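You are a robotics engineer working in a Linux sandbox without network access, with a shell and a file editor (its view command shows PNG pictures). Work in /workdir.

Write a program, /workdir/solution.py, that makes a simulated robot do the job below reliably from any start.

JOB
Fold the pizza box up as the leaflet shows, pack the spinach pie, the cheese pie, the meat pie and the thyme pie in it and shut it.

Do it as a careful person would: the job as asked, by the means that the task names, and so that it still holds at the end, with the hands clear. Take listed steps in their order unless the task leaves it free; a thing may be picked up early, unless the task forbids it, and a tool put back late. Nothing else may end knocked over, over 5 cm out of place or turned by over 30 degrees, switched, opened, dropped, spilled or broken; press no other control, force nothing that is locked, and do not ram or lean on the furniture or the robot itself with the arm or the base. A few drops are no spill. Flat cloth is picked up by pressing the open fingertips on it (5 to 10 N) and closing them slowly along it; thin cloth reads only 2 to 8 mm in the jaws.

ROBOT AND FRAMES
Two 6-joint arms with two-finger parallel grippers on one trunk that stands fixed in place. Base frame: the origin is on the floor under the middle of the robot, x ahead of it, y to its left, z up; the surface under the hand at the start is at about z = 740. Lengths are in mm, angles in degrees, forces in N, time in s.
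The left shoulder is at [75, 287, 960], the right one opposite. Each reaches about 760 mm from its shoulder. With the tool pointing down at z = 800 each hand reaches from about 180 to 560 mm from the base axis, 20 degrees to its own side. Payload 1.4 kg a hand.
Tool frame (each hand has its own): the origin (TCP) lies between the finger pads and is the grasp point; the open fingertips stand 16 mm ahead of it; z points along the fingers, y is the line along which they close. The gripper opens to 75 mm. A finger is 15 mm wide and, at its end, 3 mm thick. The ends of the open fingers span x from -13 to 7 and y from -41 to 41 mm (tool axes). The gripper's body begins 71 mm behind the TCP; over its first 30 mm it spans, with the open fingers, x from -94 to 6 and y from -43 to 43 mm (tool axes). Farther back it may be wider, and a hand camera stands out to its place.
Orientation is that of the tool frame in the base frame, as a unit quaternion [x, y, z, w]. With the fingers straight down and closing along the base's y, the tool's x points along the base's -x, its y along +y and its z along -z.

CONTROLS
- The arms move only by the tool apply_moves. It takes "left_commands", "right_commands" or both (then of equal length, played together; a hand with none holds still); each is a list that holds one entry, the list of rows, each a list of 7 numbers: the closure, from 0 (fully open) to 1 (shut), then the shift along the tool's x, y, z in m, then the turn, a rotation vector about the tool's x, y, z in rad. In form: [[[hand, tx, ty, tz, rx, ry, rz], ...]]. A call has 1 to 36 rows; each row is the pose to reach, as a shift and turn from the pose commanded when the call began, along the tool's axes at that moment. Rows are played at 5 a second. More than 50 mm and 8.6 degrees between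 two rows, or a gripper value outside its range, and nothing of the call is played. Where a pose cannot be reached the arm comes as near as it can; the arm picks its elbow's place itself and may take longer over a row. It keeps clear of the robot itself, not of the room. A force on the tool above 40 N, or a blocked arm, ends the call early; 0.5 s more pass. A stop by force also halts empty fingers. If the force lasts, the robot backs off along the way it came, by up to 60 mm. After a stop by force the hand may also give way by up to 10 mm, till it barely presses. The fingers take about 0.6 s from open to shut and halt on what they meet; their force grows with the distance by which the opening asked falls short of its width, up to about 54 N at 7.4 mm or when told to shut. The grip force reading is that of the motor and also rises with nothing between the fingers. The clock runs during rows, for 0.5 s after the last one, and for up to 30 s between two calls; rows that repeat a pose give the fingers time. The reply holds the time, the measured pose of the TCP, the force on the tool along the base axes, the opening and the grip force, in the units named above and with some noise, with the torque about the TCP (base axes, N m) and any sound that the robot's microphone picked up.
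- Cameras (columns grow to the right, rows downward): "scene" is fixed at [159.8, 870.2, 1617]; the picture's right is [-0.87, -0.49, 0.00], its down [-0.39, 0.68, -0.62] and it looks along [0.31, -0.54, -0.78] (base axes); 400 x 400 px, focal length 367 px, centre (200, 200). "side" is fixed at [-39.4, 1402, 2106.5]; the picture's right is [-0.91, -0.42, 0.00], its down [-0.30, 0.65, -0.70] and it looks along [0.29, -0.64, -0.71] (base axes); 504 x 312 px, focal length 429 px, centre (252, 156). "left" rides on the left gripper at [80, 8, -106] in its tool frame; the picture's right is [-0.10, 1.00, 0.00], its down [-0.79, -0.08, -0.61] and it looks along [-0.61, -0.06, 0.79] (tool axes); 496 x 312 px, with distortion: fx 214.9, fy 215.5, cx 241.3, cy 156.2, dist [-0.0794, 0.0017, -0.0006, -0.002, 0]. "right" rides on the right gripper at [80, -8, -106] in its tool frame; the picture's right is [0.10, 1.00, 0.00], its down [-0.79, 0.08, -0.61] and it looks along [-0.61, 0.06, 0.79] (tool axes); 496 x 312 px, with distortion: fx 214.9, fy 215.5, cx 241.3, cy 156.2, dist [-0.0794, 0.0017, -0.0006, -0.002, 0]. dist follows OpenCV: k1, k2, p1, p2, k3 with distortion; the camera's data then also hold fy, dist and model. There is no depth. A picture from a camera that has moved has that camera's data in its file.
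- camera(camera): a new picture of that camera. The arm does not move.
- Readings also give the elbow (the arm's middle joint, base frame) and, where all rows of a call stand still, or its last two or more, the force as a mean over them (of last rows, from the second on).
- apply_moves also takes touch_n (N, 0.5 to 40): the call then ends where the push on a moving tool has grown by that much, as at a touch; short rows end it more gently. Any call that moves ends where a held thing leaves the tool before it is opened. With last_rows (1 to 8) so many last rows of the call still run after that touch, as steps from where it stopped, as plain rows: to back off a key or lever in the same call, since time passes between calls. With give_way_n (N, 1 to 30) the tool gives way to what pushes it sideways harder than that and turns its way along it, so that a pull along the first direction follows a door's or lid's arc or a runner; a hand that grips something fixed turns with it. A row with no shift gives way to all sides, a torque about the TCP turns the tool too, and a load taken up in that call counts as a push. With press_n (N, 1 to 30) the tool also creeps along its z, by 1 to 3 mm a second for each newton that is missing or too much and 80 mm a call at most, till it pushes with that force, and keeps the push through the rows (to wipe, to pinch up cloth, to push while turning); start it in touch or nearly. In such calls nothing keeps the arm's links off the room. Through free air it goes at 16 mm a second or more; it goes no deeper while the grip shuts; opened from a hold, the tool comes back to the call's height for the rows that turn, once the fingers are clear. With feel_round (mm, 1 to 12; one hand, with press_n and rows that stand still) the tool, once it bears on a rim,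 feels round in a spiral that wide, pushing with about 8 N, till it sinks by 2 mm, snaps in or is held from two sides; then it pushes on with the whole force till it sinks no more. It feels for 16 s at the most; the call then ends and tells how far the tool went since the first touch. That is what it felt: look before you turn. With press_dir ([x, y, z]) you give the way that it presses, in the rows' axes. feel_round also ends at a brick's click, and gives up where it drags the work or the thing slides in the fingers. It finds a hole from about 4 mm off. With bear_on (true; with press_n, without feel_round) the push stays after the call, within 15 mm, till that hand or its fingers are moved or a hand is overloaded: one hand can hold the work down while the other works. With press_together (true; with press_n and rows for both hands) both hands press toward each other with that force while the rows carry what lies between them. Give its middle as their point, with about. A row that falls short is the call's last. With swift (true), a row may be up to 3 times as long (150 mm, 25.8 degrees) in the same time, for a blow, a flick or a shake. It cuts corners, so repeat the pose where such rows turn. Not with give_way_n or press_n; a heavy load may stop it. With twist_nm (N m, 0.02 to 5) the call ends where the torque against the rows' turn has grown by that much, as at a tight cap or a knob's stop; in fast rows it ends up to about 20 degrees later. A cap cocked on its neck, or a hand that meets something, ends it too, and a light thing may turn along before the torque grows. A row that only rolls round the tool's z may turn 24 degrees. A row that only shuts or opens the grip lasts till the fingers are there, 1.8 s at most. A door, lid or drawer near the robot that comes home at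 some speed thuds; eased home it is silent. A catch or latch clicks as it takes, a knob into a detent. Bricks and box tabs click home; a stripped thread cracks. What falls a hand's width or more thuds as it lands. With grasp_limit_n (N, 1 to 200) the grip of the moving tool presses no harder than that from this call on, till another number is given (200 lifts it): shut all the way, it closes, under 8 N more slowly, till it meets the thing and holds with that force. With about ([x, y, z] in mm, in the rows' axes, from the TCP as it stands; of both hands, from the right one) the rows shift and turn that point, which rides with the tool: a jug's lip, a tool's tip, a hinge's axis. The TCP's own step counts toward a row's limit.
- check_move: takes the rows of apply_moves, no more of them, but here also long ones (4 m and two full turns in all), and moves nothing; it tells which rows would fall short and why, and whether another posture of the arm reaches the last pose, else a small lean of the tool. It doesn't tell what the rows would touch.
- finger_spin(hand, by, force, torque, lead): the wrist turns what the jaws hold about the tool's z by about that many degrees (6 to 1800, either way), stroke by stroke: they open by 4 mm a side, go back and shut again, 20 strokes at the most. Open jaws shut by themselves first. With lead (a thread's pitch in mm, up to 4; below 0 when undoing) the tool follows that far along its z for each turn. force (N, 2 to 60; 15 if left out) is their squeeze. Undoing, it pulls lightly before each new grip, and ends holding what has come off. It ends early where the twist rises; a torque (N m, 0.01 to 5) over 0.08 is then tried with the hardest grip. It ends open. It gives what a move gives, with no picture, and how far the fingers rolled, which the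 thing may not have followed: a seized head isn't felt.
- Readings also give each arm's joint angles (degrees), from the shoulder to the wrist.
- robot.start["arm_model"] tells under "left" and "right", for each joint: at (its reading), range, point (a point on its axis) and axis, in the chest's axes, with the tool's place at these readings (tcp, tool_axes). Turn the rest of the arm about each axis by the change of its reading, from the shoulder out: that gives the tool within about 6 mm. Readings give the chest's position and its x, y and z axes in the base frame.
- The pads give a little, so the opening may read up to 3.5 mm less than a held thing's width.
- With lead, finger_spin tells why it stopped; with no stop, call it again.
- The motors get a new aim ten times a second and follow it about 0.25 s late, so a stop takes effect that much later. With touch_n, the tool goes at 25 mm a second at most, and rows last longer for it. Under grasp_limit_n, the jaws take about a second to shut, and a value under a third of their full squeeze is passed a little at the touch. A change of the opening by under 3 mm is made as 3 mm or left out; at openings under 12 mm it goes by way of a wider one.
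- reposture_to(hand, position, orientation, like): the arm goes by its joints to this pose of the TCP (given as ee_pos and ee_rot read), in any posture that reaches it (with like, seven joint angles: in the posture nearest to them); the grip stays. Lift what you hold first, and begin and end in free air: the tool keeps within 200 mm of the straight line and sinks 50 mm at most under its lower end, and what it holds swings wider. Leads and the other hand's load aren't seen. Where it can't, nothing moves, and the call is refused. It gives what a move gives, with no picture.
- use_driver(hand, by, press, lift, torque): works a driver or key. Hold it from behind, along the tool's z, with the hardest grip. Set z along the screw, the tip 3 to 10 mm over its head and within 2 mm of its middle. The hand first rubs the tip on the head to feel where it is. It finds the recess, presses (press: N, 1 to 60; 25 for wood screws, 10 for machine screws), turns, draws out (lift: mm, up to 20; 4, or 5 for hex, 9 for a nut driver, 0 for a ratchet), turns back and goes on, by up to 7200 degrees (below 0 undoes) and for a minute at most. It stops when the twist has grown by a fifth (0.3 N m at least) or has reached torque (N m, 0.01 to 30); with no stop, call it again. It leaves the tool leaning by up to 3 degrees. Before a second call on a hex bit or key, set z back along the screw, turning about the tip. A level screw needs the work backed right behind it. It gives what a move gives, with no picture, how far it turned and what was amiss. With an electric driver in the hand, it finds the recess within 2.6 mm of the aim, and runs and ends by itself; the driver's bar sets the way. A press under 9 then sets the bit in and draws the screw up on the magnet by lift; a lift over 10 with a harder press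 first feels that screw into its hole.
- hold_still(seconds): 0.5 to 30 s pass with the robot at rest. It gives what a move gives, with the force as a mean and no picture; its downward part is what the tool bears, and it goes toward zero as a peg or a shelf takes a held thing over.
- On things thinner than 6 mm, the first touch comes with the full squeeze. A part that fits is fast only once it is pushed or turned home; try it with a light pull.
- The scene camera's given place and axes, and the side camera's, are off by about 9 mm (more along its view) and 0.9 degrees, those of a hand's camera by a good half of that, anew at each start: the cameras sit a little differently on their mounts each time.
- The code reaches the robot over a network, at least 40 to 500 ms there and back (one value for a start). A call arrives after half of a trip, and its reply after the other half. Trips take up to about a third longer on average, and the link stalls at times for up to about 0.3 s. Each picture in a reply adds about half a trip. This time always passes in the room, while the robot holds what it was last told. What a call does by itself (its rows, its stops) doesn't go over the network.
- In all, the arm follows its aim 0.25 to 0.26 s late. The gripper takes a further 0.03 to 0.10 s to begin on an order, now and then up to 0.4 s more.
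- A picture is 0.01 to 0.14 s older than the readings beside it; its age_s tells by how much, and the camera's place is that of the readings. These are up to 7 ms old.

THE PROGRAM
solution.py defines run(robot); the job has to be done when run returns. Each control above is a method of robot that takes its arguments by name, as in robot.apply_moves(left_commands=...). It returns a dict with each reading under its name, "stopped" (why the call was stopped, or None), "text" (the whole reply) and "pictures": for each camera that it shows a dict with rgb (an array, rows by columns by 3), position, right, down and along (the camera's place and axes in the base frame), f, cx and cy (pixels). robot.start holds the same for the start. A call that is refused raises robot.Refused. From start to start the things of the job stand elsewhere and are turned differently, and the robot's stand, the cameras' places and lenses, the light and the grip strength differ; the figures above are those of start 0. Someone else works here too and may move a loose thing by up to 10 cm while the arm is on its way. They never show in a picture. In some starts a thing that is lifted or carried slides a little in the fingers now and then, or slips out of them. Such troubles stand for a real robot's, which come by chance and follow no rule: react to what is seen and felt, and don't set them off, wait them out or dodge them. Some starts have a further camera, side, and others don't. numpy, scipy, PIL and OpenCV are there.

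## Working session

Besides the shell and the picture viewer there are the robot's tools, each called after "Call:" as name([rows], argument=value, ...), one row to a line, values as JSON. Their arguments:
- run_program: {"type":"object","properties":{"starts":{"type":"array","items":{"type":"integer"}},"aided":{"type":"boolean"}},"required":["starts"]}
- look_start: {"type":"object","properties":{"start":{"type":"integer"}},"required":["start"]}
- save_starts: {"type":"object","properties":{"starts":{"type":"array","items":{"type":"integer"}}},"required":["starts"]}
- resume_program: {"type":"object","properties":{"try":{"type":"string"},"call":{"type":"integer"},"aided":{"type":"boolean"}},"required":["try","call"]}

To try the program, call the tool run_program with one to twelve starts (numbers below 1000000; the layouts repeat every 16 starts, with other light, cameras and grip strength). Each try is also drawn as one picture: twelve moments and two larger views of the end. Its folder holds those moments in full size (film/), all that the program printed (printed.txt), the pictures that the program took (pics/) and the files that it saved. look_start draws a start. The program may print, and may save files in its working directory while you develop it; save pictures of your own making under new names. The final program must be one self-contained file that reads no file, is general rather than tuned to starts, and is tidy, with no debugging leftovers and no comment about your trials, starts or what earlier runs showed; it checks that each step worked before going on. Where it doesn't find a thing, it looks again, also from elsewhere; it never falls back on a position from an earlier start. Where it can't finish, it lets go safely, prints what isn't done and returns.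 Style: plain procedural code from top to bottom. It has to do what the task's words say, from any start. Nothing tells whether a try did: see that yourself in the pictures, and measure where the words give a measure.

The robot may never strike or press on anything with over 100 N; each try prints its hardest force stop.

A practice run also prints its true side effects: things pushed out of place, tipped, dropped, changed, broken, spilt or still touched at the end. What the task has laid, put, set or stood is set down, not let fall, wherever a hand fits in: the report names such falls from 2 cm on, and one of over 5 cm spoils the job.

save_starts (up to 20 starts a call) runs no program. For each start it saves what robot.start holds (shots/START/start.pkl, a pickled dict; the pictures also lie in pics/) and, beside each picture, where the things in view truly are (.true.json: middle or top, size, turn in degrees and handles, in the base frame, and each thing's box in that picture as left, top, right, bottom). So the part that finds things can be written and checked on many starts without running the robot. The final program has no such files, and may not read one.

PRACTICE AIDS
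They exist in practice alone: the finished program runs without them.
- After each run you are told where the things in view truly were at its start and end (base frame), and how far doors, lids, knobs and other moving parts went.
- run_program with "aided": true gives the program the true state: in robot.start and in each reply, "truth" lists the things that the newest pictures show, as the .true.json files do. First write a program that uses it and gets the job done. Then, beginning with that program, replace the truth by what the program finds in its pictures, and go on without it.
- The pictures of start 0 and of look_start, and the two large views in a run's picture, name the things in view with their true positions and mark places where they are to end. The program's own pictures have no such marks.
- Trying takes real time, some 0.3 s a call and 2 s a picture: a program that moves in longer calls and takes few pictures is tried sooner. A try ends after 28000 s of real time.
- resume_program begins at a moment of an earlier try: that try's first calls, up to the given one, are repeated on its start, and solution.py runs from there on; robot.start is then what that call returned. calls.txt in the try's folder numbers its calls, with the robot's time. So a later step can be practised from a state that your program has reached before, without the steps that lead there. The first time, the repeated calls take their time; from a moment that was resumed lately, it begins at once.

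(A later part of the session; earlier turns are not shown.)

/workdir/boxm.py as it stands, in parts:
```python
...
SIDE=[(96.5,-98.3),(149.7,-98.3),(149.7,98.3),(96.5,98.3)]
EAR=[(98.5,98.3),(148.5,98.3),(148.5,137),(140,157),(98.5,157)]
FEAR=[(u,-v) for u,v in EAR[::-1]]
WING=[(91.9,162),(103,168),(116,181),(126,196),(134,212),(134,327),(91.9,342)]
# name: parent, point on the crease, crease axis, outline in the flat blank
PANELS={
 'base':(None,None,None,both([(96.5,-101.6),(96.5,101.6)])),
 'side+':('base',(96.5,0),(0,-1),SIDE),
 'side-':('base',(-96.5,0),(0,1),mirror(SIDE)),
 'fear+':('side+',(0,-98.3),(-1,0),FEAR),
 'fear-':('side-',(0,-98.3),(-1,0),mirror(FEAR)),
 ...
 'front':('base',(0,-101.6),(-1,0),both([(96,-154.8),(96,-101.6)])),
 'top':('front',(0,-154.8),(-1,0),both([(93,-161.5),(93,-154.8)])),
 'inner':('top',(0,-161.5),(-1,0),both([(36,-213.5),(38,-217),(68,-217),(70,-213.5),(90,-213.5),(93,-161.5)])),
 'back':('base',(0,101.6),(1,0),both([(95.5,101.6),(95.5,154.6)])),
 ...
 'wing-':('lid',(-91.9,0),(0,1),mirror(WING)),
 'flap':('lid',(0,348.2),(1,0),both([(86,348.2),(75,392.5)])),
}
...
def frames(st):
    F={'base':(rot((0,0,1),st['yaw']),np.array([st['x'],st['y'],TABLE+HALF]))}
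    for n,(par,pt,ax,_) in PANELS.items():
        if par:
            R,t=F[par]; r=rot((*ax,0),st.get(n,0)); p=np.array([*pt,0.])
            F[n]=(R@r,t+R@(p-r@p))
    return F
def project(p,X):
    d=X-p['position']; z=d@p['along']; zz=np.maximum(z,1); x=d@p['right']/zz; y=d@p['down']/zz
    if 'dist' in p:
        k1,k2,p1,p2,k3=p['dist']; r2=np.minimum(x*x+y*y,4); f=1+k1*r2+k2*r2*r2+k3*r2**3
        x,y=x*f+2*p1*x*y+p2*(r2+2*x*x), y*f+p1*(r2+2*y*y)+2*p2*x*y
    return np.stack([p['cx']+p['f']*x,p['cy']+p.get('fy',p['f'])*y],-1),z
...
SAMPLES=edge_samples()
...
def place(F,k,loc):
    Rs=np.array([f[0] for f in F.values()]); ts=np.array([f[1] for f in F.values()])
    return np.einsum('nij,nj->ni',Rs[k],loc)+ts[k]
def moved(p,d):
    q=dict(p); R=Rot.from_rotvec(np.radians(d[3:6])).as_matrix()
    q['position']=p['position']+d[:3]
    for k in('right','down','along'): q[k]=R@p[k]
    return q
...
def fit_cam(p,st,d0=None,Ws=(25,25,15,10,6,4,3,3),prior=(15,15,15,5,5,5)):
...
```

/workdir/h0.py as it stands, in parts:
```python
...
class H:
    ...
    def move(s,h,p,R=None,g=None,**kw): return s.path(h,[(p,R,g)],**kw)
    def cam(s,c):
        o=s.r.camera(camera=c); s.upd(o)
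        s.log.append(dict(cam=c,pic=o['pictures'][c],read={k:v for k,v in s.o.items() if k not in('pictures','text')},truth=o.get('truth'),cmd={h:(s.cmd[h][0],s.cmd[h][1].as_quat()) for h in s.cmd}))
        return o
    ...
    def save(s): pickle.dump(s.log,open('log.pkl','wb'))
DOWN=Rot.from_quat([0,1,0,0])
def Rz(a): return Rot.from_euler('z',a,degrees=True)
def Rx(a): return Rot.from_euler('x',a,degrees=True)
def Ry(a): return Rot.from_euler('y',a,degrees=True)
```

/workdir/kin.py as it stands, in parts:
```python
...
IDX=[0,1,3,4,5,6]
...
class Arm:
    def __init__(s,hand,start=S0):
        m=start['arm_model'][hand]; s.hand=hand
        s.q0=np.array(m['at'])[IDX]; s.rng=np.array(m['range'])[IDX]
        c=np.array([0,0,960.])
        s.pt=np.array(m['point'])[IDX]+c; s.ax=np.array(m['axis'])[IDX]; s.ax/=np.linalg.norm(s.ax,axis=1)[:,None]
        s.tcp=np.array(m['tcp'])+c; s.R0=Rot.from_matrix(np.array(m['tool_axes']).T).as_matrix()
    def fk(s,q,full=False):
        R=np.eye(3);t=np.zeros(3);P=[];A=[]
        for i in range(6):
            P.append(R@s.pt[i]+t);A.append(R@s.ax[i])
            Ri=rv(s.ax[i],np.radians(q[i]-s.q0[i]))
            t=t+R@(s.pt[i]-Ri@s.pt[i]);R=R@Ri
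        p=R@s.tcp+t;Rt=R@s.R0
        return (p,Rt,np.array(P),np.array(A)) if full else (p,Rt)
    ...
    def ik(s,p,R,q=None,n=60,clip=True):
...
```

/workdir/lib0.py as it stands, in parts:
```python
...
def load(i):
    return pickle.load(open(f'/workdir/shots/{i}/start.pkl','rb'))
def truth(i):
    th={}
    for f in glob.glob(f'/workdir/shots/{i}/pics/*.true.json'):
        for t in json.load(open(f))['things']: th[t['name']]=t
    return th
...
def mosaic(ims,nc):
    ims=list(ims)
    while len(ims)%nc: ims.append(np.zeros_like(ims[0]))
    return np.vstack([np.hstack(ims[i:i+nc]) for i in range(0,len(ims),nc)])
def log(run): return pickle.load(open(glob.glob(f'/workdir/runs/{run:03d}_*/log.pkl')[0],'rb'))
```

View /workdir/v/a.png

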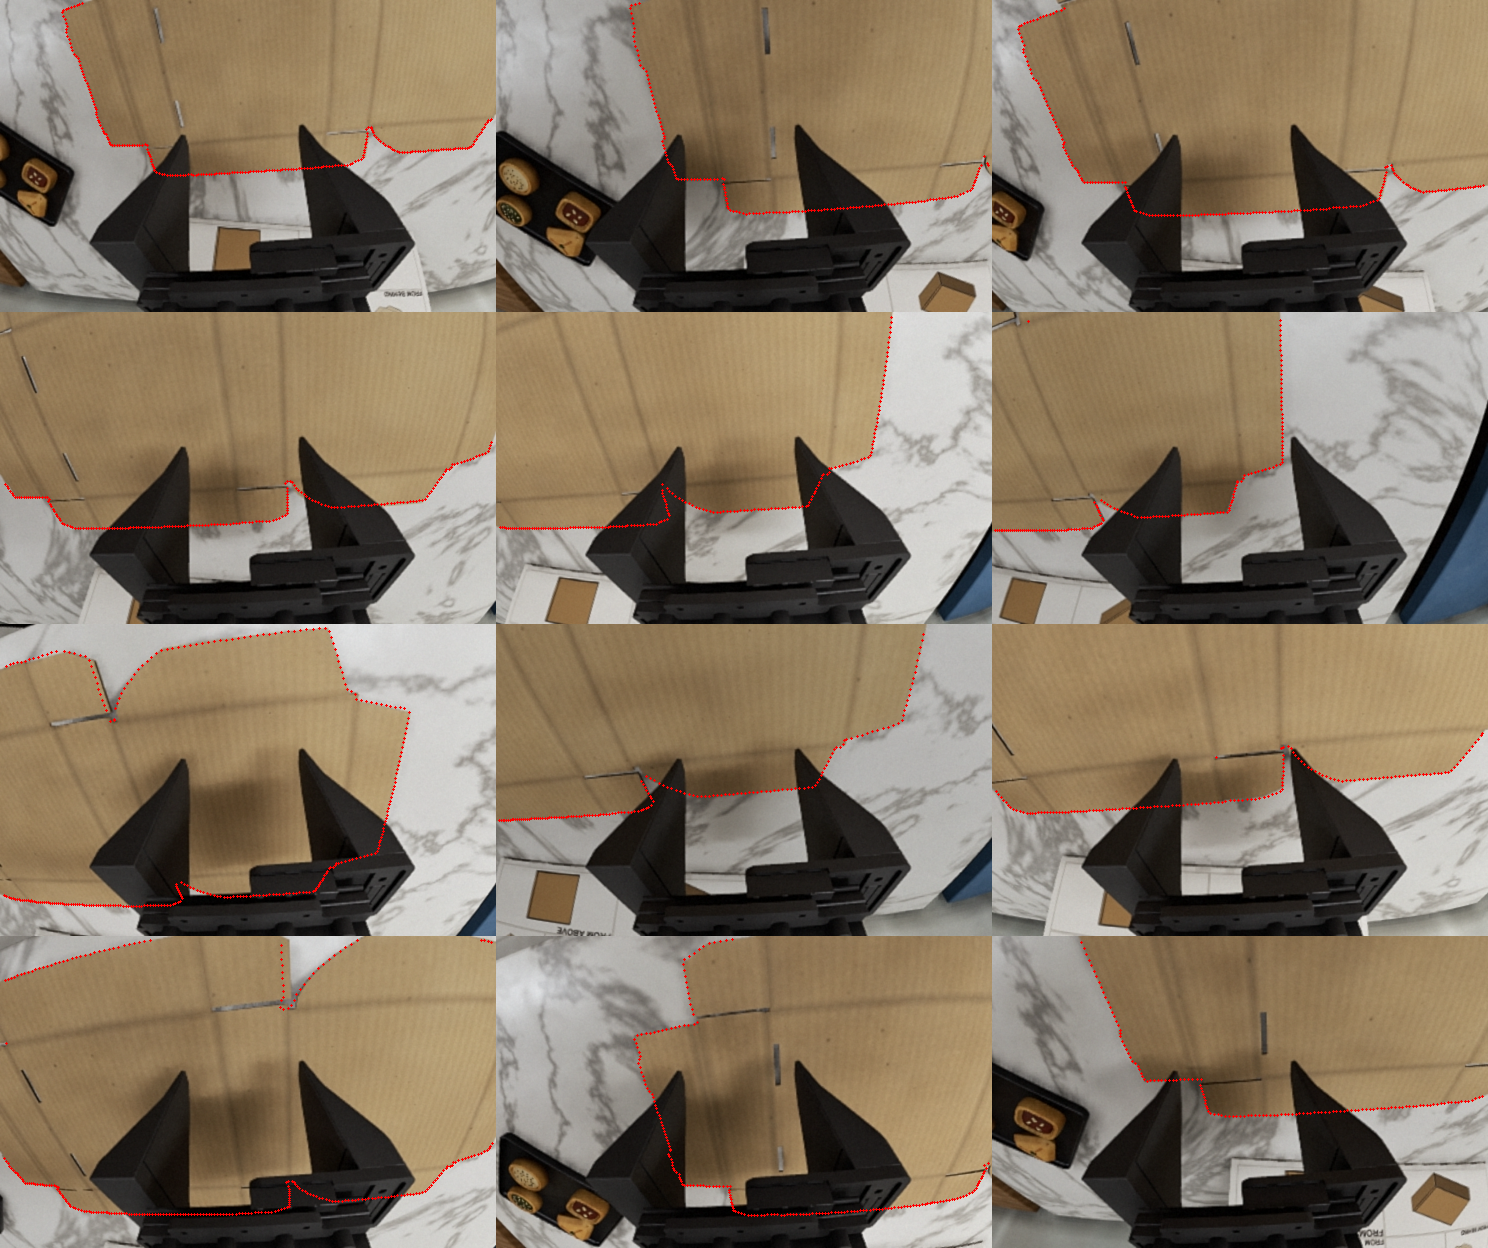

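```bash
cd /workdir; cat h0.py kin.py | sed '/^if __name__/,$d' | sed "s#^S0=.*##; s/def __init__(s,hand,start=S0)/def __init__(s,hand,start)/" > h1.py; cat h1.py - > solution.py <<'EOF'
def run(robot):
    h=H(robot)
    b=np.array(h.th['pizza box']['centre'])
    A=Arm('left',robot.start); rng=np.random.default_rng(1)
    n=0; q=A.q0
    while n<36:
        R=Rz(rng.uniform(-100,100) if n%2 else rng.uniform(-30,30))*Ry(rng.uniform(-25,15))*Rx(rng.uniform(-25,25))*DOWN
        aim=b+[rng.uniform(-40,40),rng.uniform(-80,220),0]
        d=R.apply([-0.3,0,0.95]); D=rng.uniform(260,380)
        p=aim-d*D-R.apply([80,8,-106])
        if p[2]<850 or p[0]<200 or p[0]>b[0]+130 or p[1]<-50: continue
        q2,e=A.ik(p,R.as_matrix(),q)
        if e>0.1 or (q2<A.rng[:,0]+8).any() or (q2>A.rng[:,1]-8).any() or q2[2]<25: continue
        p0,R0=h.cmd['left']; ok=True; qq=q
        for t in np.linspace(0,1,8):
            qq,e=A.ik(p0+(p-p0)*t,(R0*Rot.from_rotvec((R0.inv()*R).as_rotvec()*t)).as_matrix(),qq); ok&=e<0.1
        if not ok: continue
        q=q2; n+=1
        h.move('left',p,R,0,hold=2,w=8,v=45,quiet=True); h.cam('left')
    h.save()
EOF
```

```text
(no output)
```

Call:
run_program(starts=[9,10,8], aided=true)

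```text
start 9: the program ran to its end; ended at 111 s after 72 calls; force stops 0; side effects: none; picture: runs/005_start9/film.png
truly, at the start (base frame, mm): pizza box middle [359.0, 180.0, 741.0], turned 1.0 degrees; spinach pie middle [542.0, -238.0, 754.0], turned 141.0 degrees; pizza box inside top [359.0, 182.0, 743.0], turned 1.0 degrees; cheese pie middle [427.0, -247.0, 753.0], turned -47.0 degrees; meat pie middle [489.0, -181.0, 753.0], turned 132.0 degrees; thyme pie middle [484.0, -300.0, 753.0], turned 145.0 degrees; pizza box left front ear middle [237.0, 51.0, 741.0], turned to -0.0 degrees (shut 90.0, open 0.0); pizza box front wall middle [360.0, 52.0, 741.0], turned to -0.0 degrees (shut 90.0, open 0.0); pizza box wall top middle [361.0, 22.0, 741.0], turned to -0.0 degrees (shut 90.0, open 0.0); pizza box inner wall middle [361.0, -7.0, 741.0], turned to 0.0 degrees (shut 90.0, open 0.0); pizza box left side middle [236.0, 179.0, 741.0], turned to 0.0 degrees (shut 90.0, open 0.0); pizza box right front ear middle [483.0, 54.0, 741.0], turned to -0.0 degrees (shut 90.0, open 0.0); red tin middle [410.0, -830.0, 760.0], turned -96.0 degrees; pizza box left back ear middle [235.0, 307.0, 741.0], turned to 0.0 degrees (shut 90.0, open 0.0); pizza box right side middle [482.0, 181.0, 741.0], turned to 0.0 degrees (shut 90.0, open 0.0); pizza box back wall middle [358.0, 308.0, 741.0], turned to -0.0 degrees (shut 90.0, open 0.0)
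truly, at the end (base frame, mm): pizza box middle [359.0, 180.0, 741.0], turned 1.0 degrees; spinach pie middle [542.0, -238.0, 754.0], turned 141.0 degrees; pizza box inside top [359.0, 182.0, 743.0], turned 1.0 degrees; cheese pie middle [427.0, -247.0, 753.0], turned -47.0 degrees; meat pie middle [489.0, -181.0, 753.0], turned 132.0 degrees; thyme pie middle [484.0, -300.0, 753.0], turned 145.0 degrees; pizza box back wall middle [358.0, 308.0, 741.0], turned to -0.0 degrees (shut 90.0, open 0.0); pizza box right back ear middle [481.0, 309.0, 741.0], turned to 0.0 degrees (shut 90.0, open 0.0); pizza box right side middle [482.0, 181.0, 741.0], turned to 0.0 degrees (shut 90.0, open 0.0); pizza box left back ear middle [235.0, 307.0, 741.0], turned to 0.0 degrees (shut 90.0, open 0.0); pizza box left side middle [236.0, 179.0, 741.0], turned to 0.0 degrees (shut 90.0, open 0.0); pizza box lid middle [357.0, 431.0, 741.0], turned to 0.0 degrees (shut 90.0, open 0.0); pizza box right lid wing middle [470.0, 436.0, 741.0], turned to 0.0 degrees (shut 90.0, open 0.0); pizza box front wall middle [360.0, 52.0, 741.0], turned to -0.0 degrees (shut 90.0, open 0.0); pizza box right front ear middle [483.0, 54.0, 741.0], turned to -0.0 degrees (shut 90.0, open 0.0); pizza box wall top middle [361.0, 22.0, 741.0], turned to -0.0 degrees (shut 90.0, open 0.0)
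truly, parts that move: pizza box left front ear turns from 90 (shut) to 0 (open) degrees: -0 at the start, -0 to -0 on the way, -0 at the end; pizza box front wall turns from 90 (shut) to 0 (open) degrees: -0 at the start, -0 to -0 on the way, -0 at the end; pizza box wall top turns from 90 (shut) to 0 (open) degrees: -0 at the start, -0 to -0 on the way, -0 at the end; pizza box inner wall turns from 90 (shut) to 0 (open) degrees: 0 at the start, 0 to 0 on the way, 0 at the end; pizza box left side turns from 90 (shut) to 0 (open) degrees: 0 at the start, 0 to 0 on the way, 0 at the end; pizza box right front ear turns from 90 (shut) to 0 (open) degrees: -0 at the start, -0 to -0 on the way, -0 at the end; pizza box left back ear turns from 90 (shut) to 0 (open) degrees: 0 at the start, 0 to 0 on the way, 0 at the end; pizza box right side turns from 90 (shut) to 0 (open) degrees: 0 at the start, 0 to 0 on the way, 0 at the end

start 10: the program ran to its end; ended at 109 s after 72 calls; force stops 0; side effects: none; picture: runs/005_start10/film.png
truly, at the start (base frame, mm): pizza box middle [417.0, 198.0, 741.0], turned 7.0 degrees; spinach pie middle [574.0, -129.0, 754.0], turned -25.0 degrees; pizza box inside top [416.0, 199.0, 743.0], turned 7.0 degrees; cheese pie middle [683.0, -93.0, 753.0], turned 147.0 degrees; meat pie middle [640.0, -171.0, 753.0], turned -34.0 degrees; thyme pie middle [615.0, -55.0, 753.0], turned -21.0 degrees; pizza box left side middle [294.0, 183.0, 741.0], turned to 0.0 degrees (shut 90.0, open 0.0); pizza box left front ear middle [310.0, 56.0, 741.0], turned to -0.0 degrees (shut 90.0, open 0.0); pizza box front wall middle [432.0, 70.0, 741.0], turned to -0.0 degrees (shut 90.0, open 0.0); pizza box wall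 top middle [436.0, 41.0, 741.0], turned to -0.0 degrees (shut 90.0, open 0.0); pizza box left back ear middle [279.0, 309.0, 741.0], turned to 0.0 degrees (shut 90.0, open 0.0); pizza box back wall middle [401.0, 325.0, 741.0], turned to -0.0 degrees (shut 90.0, open 0.0); pizza box inner wall middle [439.0, 12.0, 741.0], turned to 0.0 degrees (shut 90.0, open 0.0); pizza box right side middle [539.0, 213.0, 741.0], turned to 0.0 degrees (shut 90.0, open 0.0); red tin middle [460.0, -680.0, 760.0], turned -96.0 degrees; pizza box right front ear middle [554.0, 86.0, 741.0], turned to -0.0 degrees (shut 90.0, open 0.0)
truly, at the end (base frame, mm): pizza box middle [417.0, 198.0, 741.0], turned 7.0 degrees; spinach pie middle [574.0, -129.0, 754.0], turned -25.0 degrees; pizza box inside top [416.0, 199.0, 743.0], turned 7.0 degrees; cheese pie middle [683.0, -93.0, 753.0], turned 147.0 degrees; meat pie middle [640.0, -171.0, 753.0], turned -34.0 degrees; thyme pie middle [615.0, -55.0, 753.0], turned -21.0 degrees; pizza box back wall middle [401.0, 325.0, 741.0], turned to -0.0 degrees (shut 90.0, open 0.0); pizza box left back ear middle [279.0, 309.0, 741.0], turned to 0.0 degrees (shut 90.0, open 0.0); pizza box lid middle [386.0, 447.0, 741.0], turned to 0.0 degrees (shut 90.0, open 0.0); pizza box right back ear middle [523.0, 339.0, 741.0], turned to 0.0 degrees (shut 90.0, open 0.0); pizza box left lid wing middle [273.0, 437.0, 741.0], turned to 0.0 degrees (shut 90.0, open 0.0); pizza box left side middle [294.0, 183.0, 741.0], turned to 0.0 degrees (shut 90.0, open 0.0); pizza box right lid wing middle [498.0, 464.0, 741.0], turned to 0.0 degrees (shut 90.0, open 0.0); pizza box right side middle [539.0, 213.0, 741.0], turned to 0.0 degrees (shut 90.0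, open 0.0); red tin middle [460.0, -680.0, 760.0], turned -96.0 degrees; pizza box lid flap middle [372.0, 565.0, 741.0], turned to 0.0 degrees (shut 90.0, open 0.0)
truly, parts that move: pizza box left side turns from 90 (shut) to 0 (open) degrees: 0 at the start, 0 to 0 on the way, 0 at the end; pizza box left front ear turns from 90 (shut) to 0 (open) degrees: -0 at the start, -0 to -0 on the way, -0 at the end; pizza box front wall turns from 90 (shut) to 0 (open) degrees: -0 at the start, -0 to -0 on the way, -0 at the end; pizza box wall top turns from 90 (shut) to 0 (open) degrees: -0 at the start, -0 to -0 on the way, -0 at the end; pizza box left back ear turns from 90 (shut) to 0 (open) degrees: 0 at the start, 0 to 0 on the way, 0 at the end; pizza box back wall turns from 90 (shut) to 0 (open) degrees: -0 at the start, -0 to -0 on the way, -0 at the end; pizza box inner wall turns from 90 (shut) to 0 (open) degrees: 0 at the start, 0 to 0 on the way, 0 at the end; pizza box right side turns from 90 (shut) to 0 (open) degrees: 0 at the start, 0 to 0 on the way, 0 at the end

start 8: the program ran to its end; ended at 107 s after 72 calls; force stops 0; side effects: none; picture: runs/005_start8/film.png
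truly, at the start (base frame, mm): pizza box middle [335.0, 235.0, 741.0], turned 23.0 degrees; spinach pie middle [466.0, -114.0, 754.0], turned 140.0 degrees; pizza box inside top [335.0, 236.0, 743.0], turned 23.0 degrees; cheese pie middle [351.0, -122.0, 753.0], turned -48.0 degrees; meat pie middle [413.0, -57.0, 753.0], turned 131.0 degrees; thyme pie middle [407.0, -176.0, 753.0], turned 144.0 degrees; pizza box front wall middle [385.0, 116.0, 741.0], turned to -0.0 degrees (shut 90.0, open 0.0); pizza box wall top middle [397.0, 89.0, 741.0], turned to -0.0 degrees (shut 90.0, open 0.0); pizza box left side middle [222.0, 187.0, 741.0], turned to 0.0 degrees (shut 90.0, open 0.0); pizza box right side middle [449.0, 283.0, 741.0], turned to 0.0 degrees (shut 90.0, open 0.0); pizza box left front ear middle [272.0, 69.0, 741.0], turned to -0.0 degrees (shut 90.0, open 0.0); pizza box inner wall middle [408.0, 62.0, 741.0], turned to -0.0 degrees (shut 90.0, open 0.0); pizza box right front ear middle [498.0, 165.0, 741.0], turned to -0.0 degrees (shut 90.0, open 0.0); pizza box back wall middle [285.0, 353.0, 741.0], turned to -0.0 degrees (shut 90.0, open 0.0); pizza box left back ear middle [172.0, 304.0, 741.0], turned to 0.0 degrees (shut 90.0, open 0.0); pizza box right back ear middle [399.0, 400.0, 741.0], turned to 0.0 degrees (shut 90.0, open 0.0)
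truly, at the end (base frame, mm): pizza box middle [335.0, 235.0, 741.0], turned 23.0 degrees; spinach pie middle [466.0, -114.0, 754.0], turned 140.0 degrees; pizza box inside top [335.0, 236.0, 743.0], turned 23.0 degrees; cheese pie middle [351.0, -122.0, 753.0], turned -48.0 degrees; meat pie middle [413.0, -57.0, 753.0], turned 131.0 degrees; thyme pie middle [407.0, -176.0, 753.0], turned 144.0 degrees; pizza box right side middle [449.0, 283.0, 741.0], turned to 0.0 degrees (shut 90.0, open 0.0); pizza box back wall middle [285.0, 353.0, 741.0], turned to -0.0 degrees (shut 90.0, open 0.0); pizza box right back ear middle [399.0, 400.0, 741.0], turned to 0.0 degrees (shut 90.0, open 0.0); pizza box left side middle [222.0, 187.0, 741.0], turned to 0.0 degrees (shut 90.0, open 0.0); pizza box right front ear middle [498.0, 165.0, 741.0], turned to -0.0 degrees (shut 90.0, open 0.0); pizza box front wall middle [385.0, 116.0, 741.0], turned to -0.0 degrees (shut 90.0, open 0.0); pizza box left back ear middle [172.0, 304.0, 741.0], turned to 0.0 degrees (shut 90.0, open 0.0); pizza box lid middle [238.0, 466.0, 741.0], turned to 0.0 degrees (shut 90.0, open 0.0); pizza box right lid wing middle [340.0, 513.0, 741.0], turned to 0.0 degrees (shut 90.0, open 0.0); pizza box wall top middle [397.0, 89.0, 741.0], turned to -0.0 degrees (shut 90.0, open 0.0)
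truly, parts that move: pizza box front wall turns from 90 (shut) to 0 (open) degrees: -0 at the start, -0 to -0 on the way, -0 at the end; pizza box wall top turns from 90 (shut) to 0 (open) degrees: -0 at the start, -0 to -0 on the way, -0 at the end; pizza box left side turns from 90 (shut) to 0 (open) degrees: 0 at the start, 0 to 0 on the way, 0 at the end; pizza box right side turns from 90 (shut) to 0 (open) degrees: 0 at the start, 0 to 0 on the way, 0 at the end; pizza box left front ear turns from 90 (shut) to 0 (open) degrees: -0 at the start, -0 to -0 on the way, -0 at the end; pizza box inner wall turns from 90 (shut) to 0 (open) degrees: -0 at the start, -0 to -0 on the way, -0 at the end; pizza box right front ear turns from 90 (shut) to 0 (open) degrees: -0 at the start, -0 to -0 on the way, -0 at the end; pizza box back wall turns from 90 (shut) to 0 (open) degrees: -0 at the start, -0 to -0 on the way, -0 at the end
```

```bash
cd /workdir; ls runs
```

```text
002_start0
003_start9
004_start9
005_start10
005_start8
005_start9
```

```bash
cd /workdir; cat >> lib0.py <<'EOF'
def logs(run,start): return pickle.load(open(f'/workdir/runs/{run:03d}_start{start}/log.pkl','rb'))
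def boxpose(i):
    th=truth(i); from boxm import PANELS
    loc={'pizza box':(0,0),'pizza box inner wall':(0,-187.6),'pizza box wall top':(0,-158.2),'pizza box front wall':(0,-128.3),'pizza box left side':(-123.1,0),'pizza box right side':(123.1,0),'pizza box back wall':(0,128.1),'pizza box left front ear':(-123,-127.6),'pizza box right front ear':(123,-127.6),'pizza box left back ear':(-123,127.5),'pizza box right back ear':(123,127.5)}
    A=np.array([loc[n] for n in loc if n in th]);B=np.array([th[n]['centre'][:2] for n in loc if n in th])
    a=(A-A.mean(0))@[1,1j];b=(B-B.mean(0))@[1,1j];z=(b*a.conj()).sum();z/=abs(z)
    c=B.mean(0)@[1,1j]-z*(A.mean(0)@[1,1j])
    return dict(x=c.real,y=c.imag,yaw=np.degrees(np.angle(z)))
EOF
cat > t.py <<'EOF'
from lib0 import *
from boxm import *
import boxm
np.set_printoptions(precision=1,suppress=True,linewidth=200)
names=list(PANELS); acc={}; res={}
for s in (9,10,8):
    st=boxpose(s); F=frames(st)
    for l in logs(5,s):
        p=l['pic']; d,o=fit_cam(p,st); res.setdefault(s,[]).append((d,o['sd'],np.median(abs(o['r'])),len(o['r'])))
        if np.median(abs(o['r']))>0.6: print('bad',s,d); continue
        q=moved(p,d); X=place(F,o['k'],o['loc']); S=SAMPLES[o['idx']]
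        X2=place(F,o['k'],o['loc']+np.c_[S[:,4],-S[:,3],0*S[:,3]])
        sc=((project(q,X2)[0]-project(q,X)[0])*o['n']).sum(1)
        for i,r,c in zip(o['idx'],o['r'],sc): acc.setdefault(i,[]).append((r/c,r))
pickle.dump(res,open('res5.pkl','wb'))
ed={}
for i in sorted(acc):
    ed.setdefault((names[int(SAMPLES[i,0])],int(SAMPLES[i,5])),[]).append(np.median(np.array(acc[i])[:,0]))
for (n,j),v in ed.items():
    P=PANELS[n][3]; v=np.array(v); print(n,P[j],P[(j+1)%len(P)],v if len(v)<9 else v[np.linspace(1,len(v)-2,6).astype(int)])
EOF
time python3 t.py
```

```text
side+ (96.5, -98.3) (149.7, -98.3) [1.6]
side+ (149.7, -98.3) (149.7, 98.3) [ 0.1  0.3 -0.1 -0.1 -0.1 -0.8]
side+ (149.7, 98.3) (96.5, 98.3) [-1.1  3.2]
side- (-96.5, 98.3) (-149.7, 98.3) [1.7]
side- (-149.7, 98.3) (-149.7, -98.3) [ 0.   0.1 -0.1 -0.   0.1  0. ]
side- (-149.7, -98.3) (-96.5, -98.3) [-0.8]
fear+ (98.5, -157) (140, -157) [1.  1.4 1.5 1.5 1.4 1.3]
fear+ (140, -157) (148.5, -137) [-1.2 -0.9 -0.6 -0.2 -0.1]
fear+ (148.5, -137) (148.5, -98.3) [-0.3 -0.4 -0.3 -0.2 -0.2 -0.3]
fear- (-148.5, -98.3) (-148.5, -137) [-0.5 -0.4 -0.5 -0.5 -0.5 -0.7]
fear- (-148.5, -137) (-140, -157) [-0.4 -0.2 -0.4 -0.7 -1.2]
fear- (-140, -157) (-98.5, -157) [0.7 0.7 0.9 1.  0.9 1.3]
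bear+ (148.5, 98.3) (148.5, 137) [-1.5 -1.6 -1.4 -1.2 -1.5 -1.9]
bear+ (148.5, 137) (140, 157) [-1.6 -1.  -0.9 -1.  -1.3]
bear+ (140, 157) (98.5, 157) [1.9 2.3 2.4 2.4 2.4 2.1]
bear+ (98.5, 157) (98.5, 98.3) [-2.1]
bear- (-98.5, 157) (-140, 157) [1.9 2.3 2.8 2.8 2.2 1.7]
bear- (-140, 157) (-148.5, 137) [-1.  -0.8 -0.5 -0.2 -0.3]
bear- (-148.5, 137) (-148.5, 98.3) [-0.6 -0.7 -0.8 -0.7 -0.7 -0.3]
bear- (-98.5, 98.3) (-98.5, 157) [-1.9]
front (96, -154.8) (96, -101.6) [6.6]
front (-96, -101.6) (-96, -154.8) [4.5]
front (-96, -154.8) (96, -154.8) [1.8 2.5]
top (93, -161.5) (93, -154.8) [0.5]
top (-93, -154.8) (-93, -161.5) [0.6]
inner (36, -213.5) (38, -217) [-0.5]
inner (38, -217) (68, -217) [-1.3 -0.7 -0.7 -0.7 -0.7 -0.7 -0.9]
inner (68, -217) (70, -213.5) [-0.]
inner (70, -213.5) (90, -213.5) [ 0.3 -0.2 -0.3 -0.3 -0.5]
inner (90, -213.5) (93, -161.5) [0.7 0.9 1.  0.7 0.5 0.3]
inner (-93, -161.5) (-90, -213.5) [0.3 0.5 0.5 0.3 0.4 0.2]
inner (-90, -213.5) (-70, -213.5) [ 0.1 -0.  -0.   0.   0.4]
inner (-70, -213.5) (-68, -217) [0.]
inner (-68, -217) (-38, -217) [-0.7 -0.5 -0.4 -0.4 -0.5 -0.5 -0.5]
inner (-38, -217) (-36, -213.5) [-0.]
inner (-36, -213.5) (36, -213.5) [-0.   0.  -0.1 -0.2 -0.2 -0.2]
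back (95.5, 101.6) (95.5, 154.6) [9.]
back (95.5, 154.6) (-95.5, 154.6) [2.7 1.1]
lid (91.9, 154.6) (91.9, 348.2) [ 0.1 -0.4  0.  -1.5]
lid (91.9, 348.2) (-91.9, 348.2) [-1.   1.3  2.  -0.2]
lid (-91.9, 348.2) (-91.9, 154.6) [-0.4  0.4  0.5  2. ]
wing+ (91.9, 162) (103, 168) [-1.1 -0.6 -0. ]
wing+ (103, 168) (116, 181) [0.8 1.2 1.1 0.9]
wing+ (116, 181) (126, 196) [0.8 1.2 1.3 1.1]
wing+ (126, 196) (134, 212) [1.  0.8 0.8 0.7]
wing+ (134, 212) (134, 327) [1.6 1.2 1.7 1.2 0.3 0.1]
wing+ (134, 327) (91.9, 342) [-1.2 -1.  -0.9 -0.9 -0.9 -1.2]
wing- (-91.9, 342) (-134, 327) [ 0.1  0.2  0.2 -0.1 -0.4 -0.8]
wing- (-134, 327) (-134, 212) [0.6 0.7 0.8 1.  1.2 1.4]
wing- (-134, 212) (-126, 196) [0.2 0.1 0.1 0.1]
wing- (-126, 196) (-116, 181) [0.2 0.4 0.5 0.7]
wing- (-116, 181) (-103, 168) [0.6 0.8 0.8 0.2]
wing- (-103, 168) (-91.9, 162) [-0.  -0.4 -1.1]
flap (86, 348.2) (75, 392.5) [-0.4 -0.3 -0.3 -0.4 -0.9 -0.9]
flap (75, 392.5) (-75, 392.5) [ 0.   0.3 -0.1  0.   0.1  0.9]
flap (-75, 392.5) (-86, 348.2) [-0.6 -0.6 -0.6 -0.6 -0.   0.2]
real	0m8.657s
user	0m8.615s
sys	0m0.180s
```

```bash
cd /workdir; python3 - <<'EOF'
s=open('boxm.py').read()
s=s.replace("EAR=[(98.5,98.3),(148.5,98.3),(148.5,137),(140,157),(98.5,157)]","EAR=[(98.8,98.3),(147.9,98.3),(147.9,137.5),(138.3,159),(98.8,159)]")
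s=s.replace("WING=[(91.9,162),(103,168),(116,181),(126,196),(134,212),(134,327),(91.9,342)]","WING=[(91.9,163),(103,167.6),(116.6,180.4),(126.6,195.6),(135,212.6),(135,326),(91.9,341.6)]")
s=s.replace("(36,-213.5),(38,-217),(68,-217),(70,-213.5),(90,-213.5),(93,-161.5)","(36,-213.5),(38,-216.5),(68,-216.5),(70,-213.5),(90.6,-213.5),(93.4,-161.5)").replace("(93,-161.5),(93,-154.8)","(93.4,-161.5),(93.4,-154.8)").replace("(86,348.2),(75,392.5)","(85.7,348.2),(74.4,392.5)")
open('boxm.py','w').write(s)
EOF
cat > t.py <<'EOF'
from lib0 import *
from boxm import *
from kin import *
np.set_printoptions(precision=1,suppress=True,linewidth=200)
data={}
for s in (9,10,8):
    st=boxpose(s); A=Arm('left',load(s)); qprev=A.q0; D=[]
    for l in logs(5,s):
        p=l['pic']; d,o=fit_cam(p,st,prior=(30,30,30,10,10,10))
        q=np.array(l['read']['left_joint angles'])[IDX]
        D.append((q,q-qprev,d,o['sd'],p['position'],np.array(l['read']['left_ee_pos']),Rot.from_quat(l['read']['left_ee_rot']).as_matrix())); qprev=q
    data[s]=D
pickle.dump(data,open('res5.pkl','wb'))
for s in (9,):
    A=Arm('left',load(s))
    for q,dq,d,sd,c,P,R in data[s]:
        pp,RR,Pj,Aj=A.fk(q,True); J=np.vstack([np.cross(Aj,c-Pj).T*np.pi/180,Aj.T])
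        print(np.round(q).astype(int),np.sign(dq).astype(int),d,np.linalg.solve(J,d),sd[[0,3]])
EOF
time python3 t.py
```

```text
[  1  -8 120  61  95  21] [-1 -1  1 -1  1 -1] [-5.6  9.1 -4.2 -1.5 -4.3 -1.4] [-1.9 -3.8  2.7 -3.5 -1.8 -3.2] [1.5 0.1]
[ 10 -33 130  63  88 -47] [ 1 -1  1  1 -1 -1] [-7.   2.9 -3.1 -2.3 -4.6 -1.1] [-1.1 -5.4  1.9 -1.4 -2.2 -1.6] [1.4 0.2]
[ 20 -20 126  57 103  20] [ 1  1 -1 -1  1  1] [-8.7  1.1 -3.3 -2.1 -4.  -1.1] [ 0.7 -5.   2.7 -2.2 -0.7 -0.2] [1.6 0.2]
[ -1   0 104  78  86 -93] [-1  1 -1  1 -1 -1] [-3.5  4.8 -1.3 -2.7 -4.1 -0.9] [-1.8 -3.3  2.5 -3.  -2.6 -2.8] [2.7 0.1]
[ 36   5 108  68 112  44] [ 1  1  1 -1  1  1] [-7.7 -0.9 -2.  -2.9 -2.5 -0.8] [ 1.  -3.3  2.9 -3.2 -0.9  0.3] [0.9 0.1]
[ 40  20  85  77 102 -31] [ 1  1 -1  1 -1 -1] [-12.1  -4.5  -7.5  -3.6  -2.8  -0.5] [ 1.8 -3.6  4.5 -5.1 -1.   1.3] [4.4 0.4]
[  5 -21 141  36 103 -13] [-1 -1  1 -1  1  1] [-5.3  6.5 -4.1 -1.5 -4.5 -1.8] [-1.5 -5.6  3.2 -2.7 -2.4 -2.6] [1.2 0.2]
[-24 -12 136  40  70 -64] [-1  1 -1  1 -1 -1] [-4.8  7.6 -1.3  0.1 -5.2 -1.1] [-3.2 -4.1  2.7 -2.2 -3.2 -3.7] [0.8 0.1]
[ 12  -8 112  72  98  36] [ 1  1 -1  1  1  1] [-5.1  5.8 -1.2 -2.1 -3.7 -1.1] [-1.  -3.5  2.  -2.9 -1.4 -2.1] [1.5 0.1]
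[-15  30  88  75  87  49] [-1  1 -1  1 -1  1] [-5.8  7.5 -7.4  0.2 -4.4 -0.3] [-1.3 -2.4  3.8 -5.6 -0.5 -1.8] [2.7 0.2]
[ 44  12 112  61 117  69] [ 1 -1  1 -1  1  1] [-8.3 -4.  -0.5 -2.8 -1.9 -0.8] [ 1.6 -2.6  2.6 -3.  -0.8  0.8] [1.  0.1]
[ 40  -8 126  53 106  76] [-1 -1  1 -1 -1  1] [-10.6  -1.2   3.7  -2.5  -2.3  -1.4] [ 1.8 -3.6  2.1 -1.8 -0.3  0.5] [0.7 0.1]
[ -1  20  93  70  85 -25] [-1  1 -1  1 -1 -1] [-7.8  5.4 -7.9 -1.7 -5.  -0.7] [-1.  -4.4  5.1 -5.5 -1.7 -1.7] [1.6 0.2]
[ 3 33 84 79 93 77] [ 1  1 -1  1  1  1] [-10.    9.4   0.6  -1.7  -4.5  -0.5] [-1.4 -4.7  6.6 -6.7 -0.8 -2.2] [2.1 0.1]
[ 32 -25 131  56  97  59] [ 1 -1  1 -1  1 -1] [-10.    1.4   2.2  -2.3  -3.2  -1.4] [ 1.4 -4.4  1.8 -1.3 -0.3  0.1] [0.8 0.1]
[ 10 -19 134  47 101  47] [-1  1  1 -1  1 -1] [-3.7  2.6 -0.9 -1.1 -3.8 -1.1] [-0.4 -3.6  2.1 -2.6 -0.9 -1.3] [1.2 0.1]
[  4 -11 126  53  75 -19] [-1  1 -1  1 -1 -1] [-7.7  1.3 -5.2 -1.4 -5.3 -0.6] [-0.3 -5.5  3.7 -3.3 -1.2 -0.8] [2.5 0.3]
[ 10  -6 134  33  79  49] [ 1  1  1 -1  1  1] [-8.7  4.3  0.3 -1.  -4.4 -1.1] [-0.4 -4.5  3.1 -2.8 -0.8 -1.3] [1.2 0.1]
[-1 31 86 69 80 -1] [-1  1 -1  1  1 -1] [-9.6  5.7 -8.3 -1.4 -5.3 -0.5] [-0.9 -4.6  6.3 -6.6 -1.4 -1.6] [1.4 0.2]
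[ 29  14 109  64 108 -31] [ 1 -1  1 -1  1 -1] [-13.3   2.1 -10.   -3.8  -3.6  -0.5] [ 0.9 -4.6  5.3 -5.6 -1.6  0.2] [2.7 0.2]
[-34  32  84  77  69 -45] [-1  1 -1  1 -1 -1] [ -7.5   9.1 -12.    0.8  -5.7  -0.2] [-2.1 -2.9  4.3 -5.5 -1.9 -3. ] [1.6 0.2]
[ 29   6 116  42  94  77] [ 1 -1  1 -1  1  1] [-8.3  1.5  5.1 -2.  -2.8 -1.3] [ 0.5 -3.3  2.7 -2.9 -0.6 -0.7] [1.1 0.1]
[ 17  13 101  69 112  50] [-1  1 -1  1  1 -1] [-2.8  3.3 -3.5 -2.1 -3.  -0.7] [-0.5 -2.9  3.3 -4.4 -1.  -1.3] [2.5 0.3]
[-24  -2 115  66  74 -98] [-1 -1  1 -1 -1 -1] [-5.5  9.4 -1.6 -0.8 -5.2 -0.9] [-3.4 -3.1  2.7 -2.8 -3.  -4.5] [1.9 0.1]
[-4 21 97 68 93 18] [ 1  1 -1  1  1  1] [-8.8 11.8 -7.4 -1.6 -4.9 -1. ] [-1.9 -4.   4.9 -5.8 -1.7 -3.1] [1.7 0.1]
[ 26  19  93  74 102 -58] [ 1 -1 -1  1  1 -1] [-9.3 -1.8 -5.4 -3.4 -3.1 -0.5] [ 0.9 -3.6  4.1 -4.7 -1.8  0.3] [3.5 0.2]
[ 43 -12 118  59 102  15] [ 1 -1  1 -1  1  1] [-11.4  -5.2  -4.4  -3.   -3.   -0.8] [ 3.1 -3.6  2.4 -2.6  0.4  2.3] [2.3 0.2]
[ 14  38  75  79  76 -57] [-1  1 -1  1 -1 -1] [-6.8 -1.3 -6.6 -2.9 -4.7 -0.2] [ 0.2 -4.9  7.1 -7.3 -1.7 -0.4] [1.9 0.2]
[-17  -3 111  70  67 -46] [-1 -1  1 -1 -1  1] [-6.6  7.5 -6.7 -0.5 -5.7 -0.6] [-2.6 -4.1  3.3 -3.2 -2.3 -3.4] [1.5 0.2]
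[-23  38  79  74  87  66] [-1  1 -1  1  1  1] [-13.7   7.1  -4.    0.9  -5.   -0.8] [-1.6 -4.2  6.8 -7.4 -0.6 -2.6] [2.2 0.3]
[  2  15 108  56  68 -22] [ 1 -1  1 -1 -1 -1] [-12.8  -1.8  -4.5  -0.9  -5.7   0.5] [ 0.1 -6.3  6.5 -6.2 -0.7  0.6] [3.  0.4]
[  7 -14 143  27  88 -32] [ 1 -1  1 -1  1 -1] [-5.2  3.2 -3.2 -1.8 -4.7 -1.2] [-0.9 -5.5  3.6 -2.9 -2.  -1.4] [0.8 0.1]
[18 24 99 55 73 14] [ 1  1 -1  1 -1  1] [-11.4  -2.3  -7.   -1.6  -5.1   0. ] [ 0.9 -4.9  6.2 -6.9  0.   0.9] [1.9 0.3]
[ 18  18 105  52  83 -39] [-1 -1  1 -1  1 -1] [-6.1 -1.3 -4.5 -2.7 -4.1 -0.9] [ 0.4 -4.2  4.7 -5.3 -1.4 -0.3] [1.9 0.2]
[-25 -10 136  34  68  -6] [-1 -1  1 -1 -1  1] [-5.4 13.2 -6.2  0.7 -5.3 -1.5] [-3.6 -2.9  2.3 -2.7 -3.3 -4.5] [1.2 0.1]
[  8  24  96  63  78 -66] [ 1  1 -1  1  1 -1] [-6.2  0.1 -3.4 -2.5 -4.5 -0.4] [-0.2 -4.4  5.3 -5.6 -1.8 -0.7] [1.7 0.2]
real	0m8.340s
user	0m8.375s
sys	0m0.155s
```

```bash
cd /workdir; cat > t.py <<'EOF'
from lib0 import *
from boxm import *
from kin import *
np.set_printoptions(precision=2,suppress=True,linewidth=200)
data=pickle.load(open('res5.pkl','rb'))
def skew(v): return np.array([[0,-v[2],v[1]],[v[2],0,-v[0]],[-v[1],v[0],0]])
def gtorque(Pj,Aj,P,R):
    masses=[(1.2,(Pj[1]+Pj[2])/2,1),(0.8,(Pj[2]+Pj[3])/2,2),(0.45,(Pj[3]+Pj[4])/2,3),(0.4,Pj[5],4),(0.7,P+R@[-40,0,-80],5)]
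    return np.array([sum(m*9.81e-3*np.cross(c-Pj[j],[0,0,-1])@Aj[j] for m,c,k in masses if k>=j) for j in range(6)])
for model in ['off','off+mount','off+mount+base','off+mount+flex','off+mount+base+flex','off+mount+base+flex+dir','off+mount+base+flex+sgn','off+mount+base+flex+scale','off+mount+base+flex+scale+dir']:
  for s in data:
    A=Arm('left',load(s)); Xs=[];Y=[];W=[]; pri=[]
    for q,dq,d,sd,c,P,R in data[s]:
        pp,RR,Pj,Aj=A.fk(q,True); J=np.vstack([np.cross(Aj,c-Pj).T*np.pi/180,Aj.T]); cols=[J]; pri=[2]*6
        tq=gtorque(Pj,Aj,P,R)
        if 'mount' in model: cols.append(np.block([[R,np.zeros((3,3))],[np.zeros((3,3)),R]])); pri+=[4]*3+[0.5]*3
        if 'base' in model: cols.append(np.block([[np.eye(3),-skew(c-Pj[0])*np.pi/180],[np.zeros((3,3)),np.eye(3)]])); pri+=[3]*3+[1]*3
        if 'flex' in model: cols.append((J*tq)[:,1:]); pri+=[2]*5
        if 'scale' in model: cols.append(J*(q-[0,0,90,60,90,0])/100); pri+=[2]*6
        if 'dir' in model: cols.append(J*np.sign(dq)); pri+=[1]*6
        if 'sgn' in model: cols.append((J*np.tanh(tq/0.05))[:,3:]); pri+=[1]*3
        w=1/np.sqrt(np.array([.5]*3+[.1]*3)**2+sd**2)
        Xs.append(np.hstack(cols));Y.append(d);W.append(w)
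    X=np.vstack(Xs);Y=np.concatenate(Y);W=np.concatenate(W)
    th=np.linalg.solve((X*W[:,None]**2).T@X+np.diag(1/np.array(pri)**2.),X.T@(Y*W**2))
    r=(Y-X@th).reshape(-1,6); print(model,s,'rms',r.std(0),'chi',np.sqrt(np.mean((r.ravel()*W)**2)).round(2))
    if model.endswith('scale+dir') or model=='off+mount+flex': print('    ',th)
EOF
time python3 t.py
```

```text
off 9 rms [3.15 5.55 4.75 0.61 0.34 0.33] chi 3.42
off 10 rms [2.14 5.28 3.3  0.41 0.37 0.31] chi 2.27
off 8 rms [5.23 4.6  2.08 0.72 0.46 0.25] chi 2.09
off+mount 9 rms [4.44 5.44 3.46 0.4  0.32 0.31] chi 2.56
off+mount 10 rms [2.79 4.68 2.64 0.39 0.31 0.31] chi 1.92
off+mount 8 rms [2.37 3.09 1.39 0.49 0.4  0.25] chi 1.2
off+mount+base 9 rms [2.33 2.36 1.31 0.34 0.29 0.32] chi 1.3
off+mount+base 10 rms [1.91 2.85 1.4  0.3  0.32 0.31] chi 1.23
off+mount+base 8 rms [2.45 2.54 1.25 0.32 0.33 0.24] chi 0.92
off+mount+flex 9 rms [4.18 5.7  1.74 0.39 0.44 0.31] chi 2.27
     [-0.81 -3.5   9.25 -5.65 -1.68 -1.58  2.37  0.03 -7.51 -0.17 -0.86  0.09  0.19 -1.1   2.1   0.28  1.28]
off+mount+flex 10 rms [2.7  4.86 1.91 0.38 0.41 0.3 ] chi 1.78
     [ 0.3  -2.25  6.28 -3.61  0.65 -4.38  0.86 -0.67 -7.43 -0.47  0.06  0.27  0.13 -0.74  0.89 -0.3   3.8 ]
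off+mount+flex 8 rms [2.32 3.05 1.43 0.51 0.35 0.26] chi 1.16
     [ -0.98  -0.28   0.18   0.16  -1.77   0.25   2.12   4.7  -11.83  -0.16  -0.76  -0.15   0.02  -0.04   0.65  -0.79   1.24]
off+mount+base+flex 9 rms [2.32 2.35 1.25 0.27 0.27 0.32] chi 1.23
off+mount+base+flex 10 rms [1.9  2.85 1.37 0.24 0.32 0.31] chi 1.16
off+mount+base+flex 8 rms [2.38 2.47 1.26 0.25 0.31 0.24] chi 0.86
off+mount+base+flex+dir 9 rms [2.3  2.37 1.21 0.27 0.27 0.28] chi 1.18
off+mount+base+flex+dir 10 rms [1.86 2.79 1.33 0.23 0.32 0.27] chi 1.08
off+mount+base+flex+dir 8 rms [2.35 2.46 1.22 0.24 0.32 0.19] chi 0.81
off+mount+base+flex+sgn 9 rms [2.31 2.44 1.18 0.25 0.27 0.31] chi 1.2
off+mount+base+flex+sgn 10 rms [1.89 2.89 1.35 0.23 0.31 0.29] chi 1.14
off+mount+base+flex+sgn 8 rms [2.41 2.49 1.26 0.25 0.29 0.24] chi 0.85
off+mount+base+flex+scale 9 rms [2.37 2.28 1.2  0.27 0.26 0.3 ] chi 1.19
off+mount+base+flex+scale 10 rms [2.02 2.86 1.31 0.24 0.31 0.24] chi 1.08
off+mount+base+flex+scale 8 rms [2.36 2.43 1.33 0.25 0.32 0.22] chi 0.84
off+mount+base+flex+scale+dir 9 rms [2.36 2.31 1.17 0.27 0.26 0.27] chi 1.16
     [ -0.27   0.94  -0.12  -3.76  -1.58  -1.1   -1.05  -1.55   3.15  -0.29  -0.67   0.11 -16.83   5.07   2.17  -0.27  -1.27   0.07   0.    -0.06   0.66   0.7    0.37   0.14   0.69   0.82   0.98  -1.03
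  -0.11  -0.12   0.06   0.01  -0.07  -0.02  -0.05]
off+mount+base+flex+scale+dir 10 rms [1.94 2.77 1.3  0.23 0.32 0.24] chi 1.04
     [  0.23   1.54  -0.18  -2.68   1.12  -4.43  -1.66  -1.55  -0.4   -0.55   0.27   0.33 -12.94  -0.23   3.35  -0.69  -1.63  -0.06   0.09  -0.04   0.46   0.39   0.47  -0.48  -0.53   0.94   1.53  -1.4
  -0.16  -0.13  -0.03  -0.    -0.04  -0.02  -0.07]
off+mount+base+flex+scale+dir 8 rms [2.32 2.36 1.29 0.24 0.32 0.2 ] chi 0.81
     [-0.45  1.53 -1.3   0.46 -1.78  0.65  0.83  3.86 -9.62 -0.3  -0.63 -0.17 -1.98  3.34  0.12 -0.08 -1.64  0.11  0.02  0.1   0.25  1.02  0.07  0.14  0.14  0.74  0.04 -0.43  0.06 -0.13  0.   -0.02  0.01
 -0.07  0.01]
real	0m0.958s
user	0m1.053s
sys	0m0.075s
```

```bash
cd /workdir; cat > t.py <<'EOF'
from lib0 import *
ims=[]
for s in range(8):
    for h in('left','right'):
        p=load(s)['pictures'][h]; 
        if h=='left':print(s,p['f'],p['fy'],p['cx'],p['cy'],p['dist'])
        ims.append(cv2.resize(p['rgb'][105:165,160:330],None,fx=4,fy=4,interpolation=cv2.INTER_CUBIC))
save('a',mosaic(ims[:10],2))
EOF
python3 t.py
```

```text
0 214.9 215.5 241.3 156.2 [-0.0794  0.0017 -0.0006 -0.002   0.    ]
1 214.9 215.5 241.3 156.2 [-0.0794  0.0017 -0.0006 -0.002   0.    ]
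2 214.9 215.5 241.3 156.2 [-0.0794  0.0017 -0.0006 -0.002   0.    ]
3 214.9 215.5 241.3 156.2 [-0.0794  0.0017 -0.0006 -0.002   0.    ]
4 214.9 215.5 241.3 156.2 [-0.0794  0.0017 -0.0006 -0.002   0.    ]
5 214.9 215.5 241.3 156.2 [-0.0794  0.0017 -0.0006 -0.002   0.    ]
6 214.9 215.5 241.3 156.2 [-0.0794  0.0017 -0.0006 -0.002   0.    ]
7 214.9 215.5 241.3 156.2 [-0.0794  0.0017 -0.0006 -0.002   0.    ]
```

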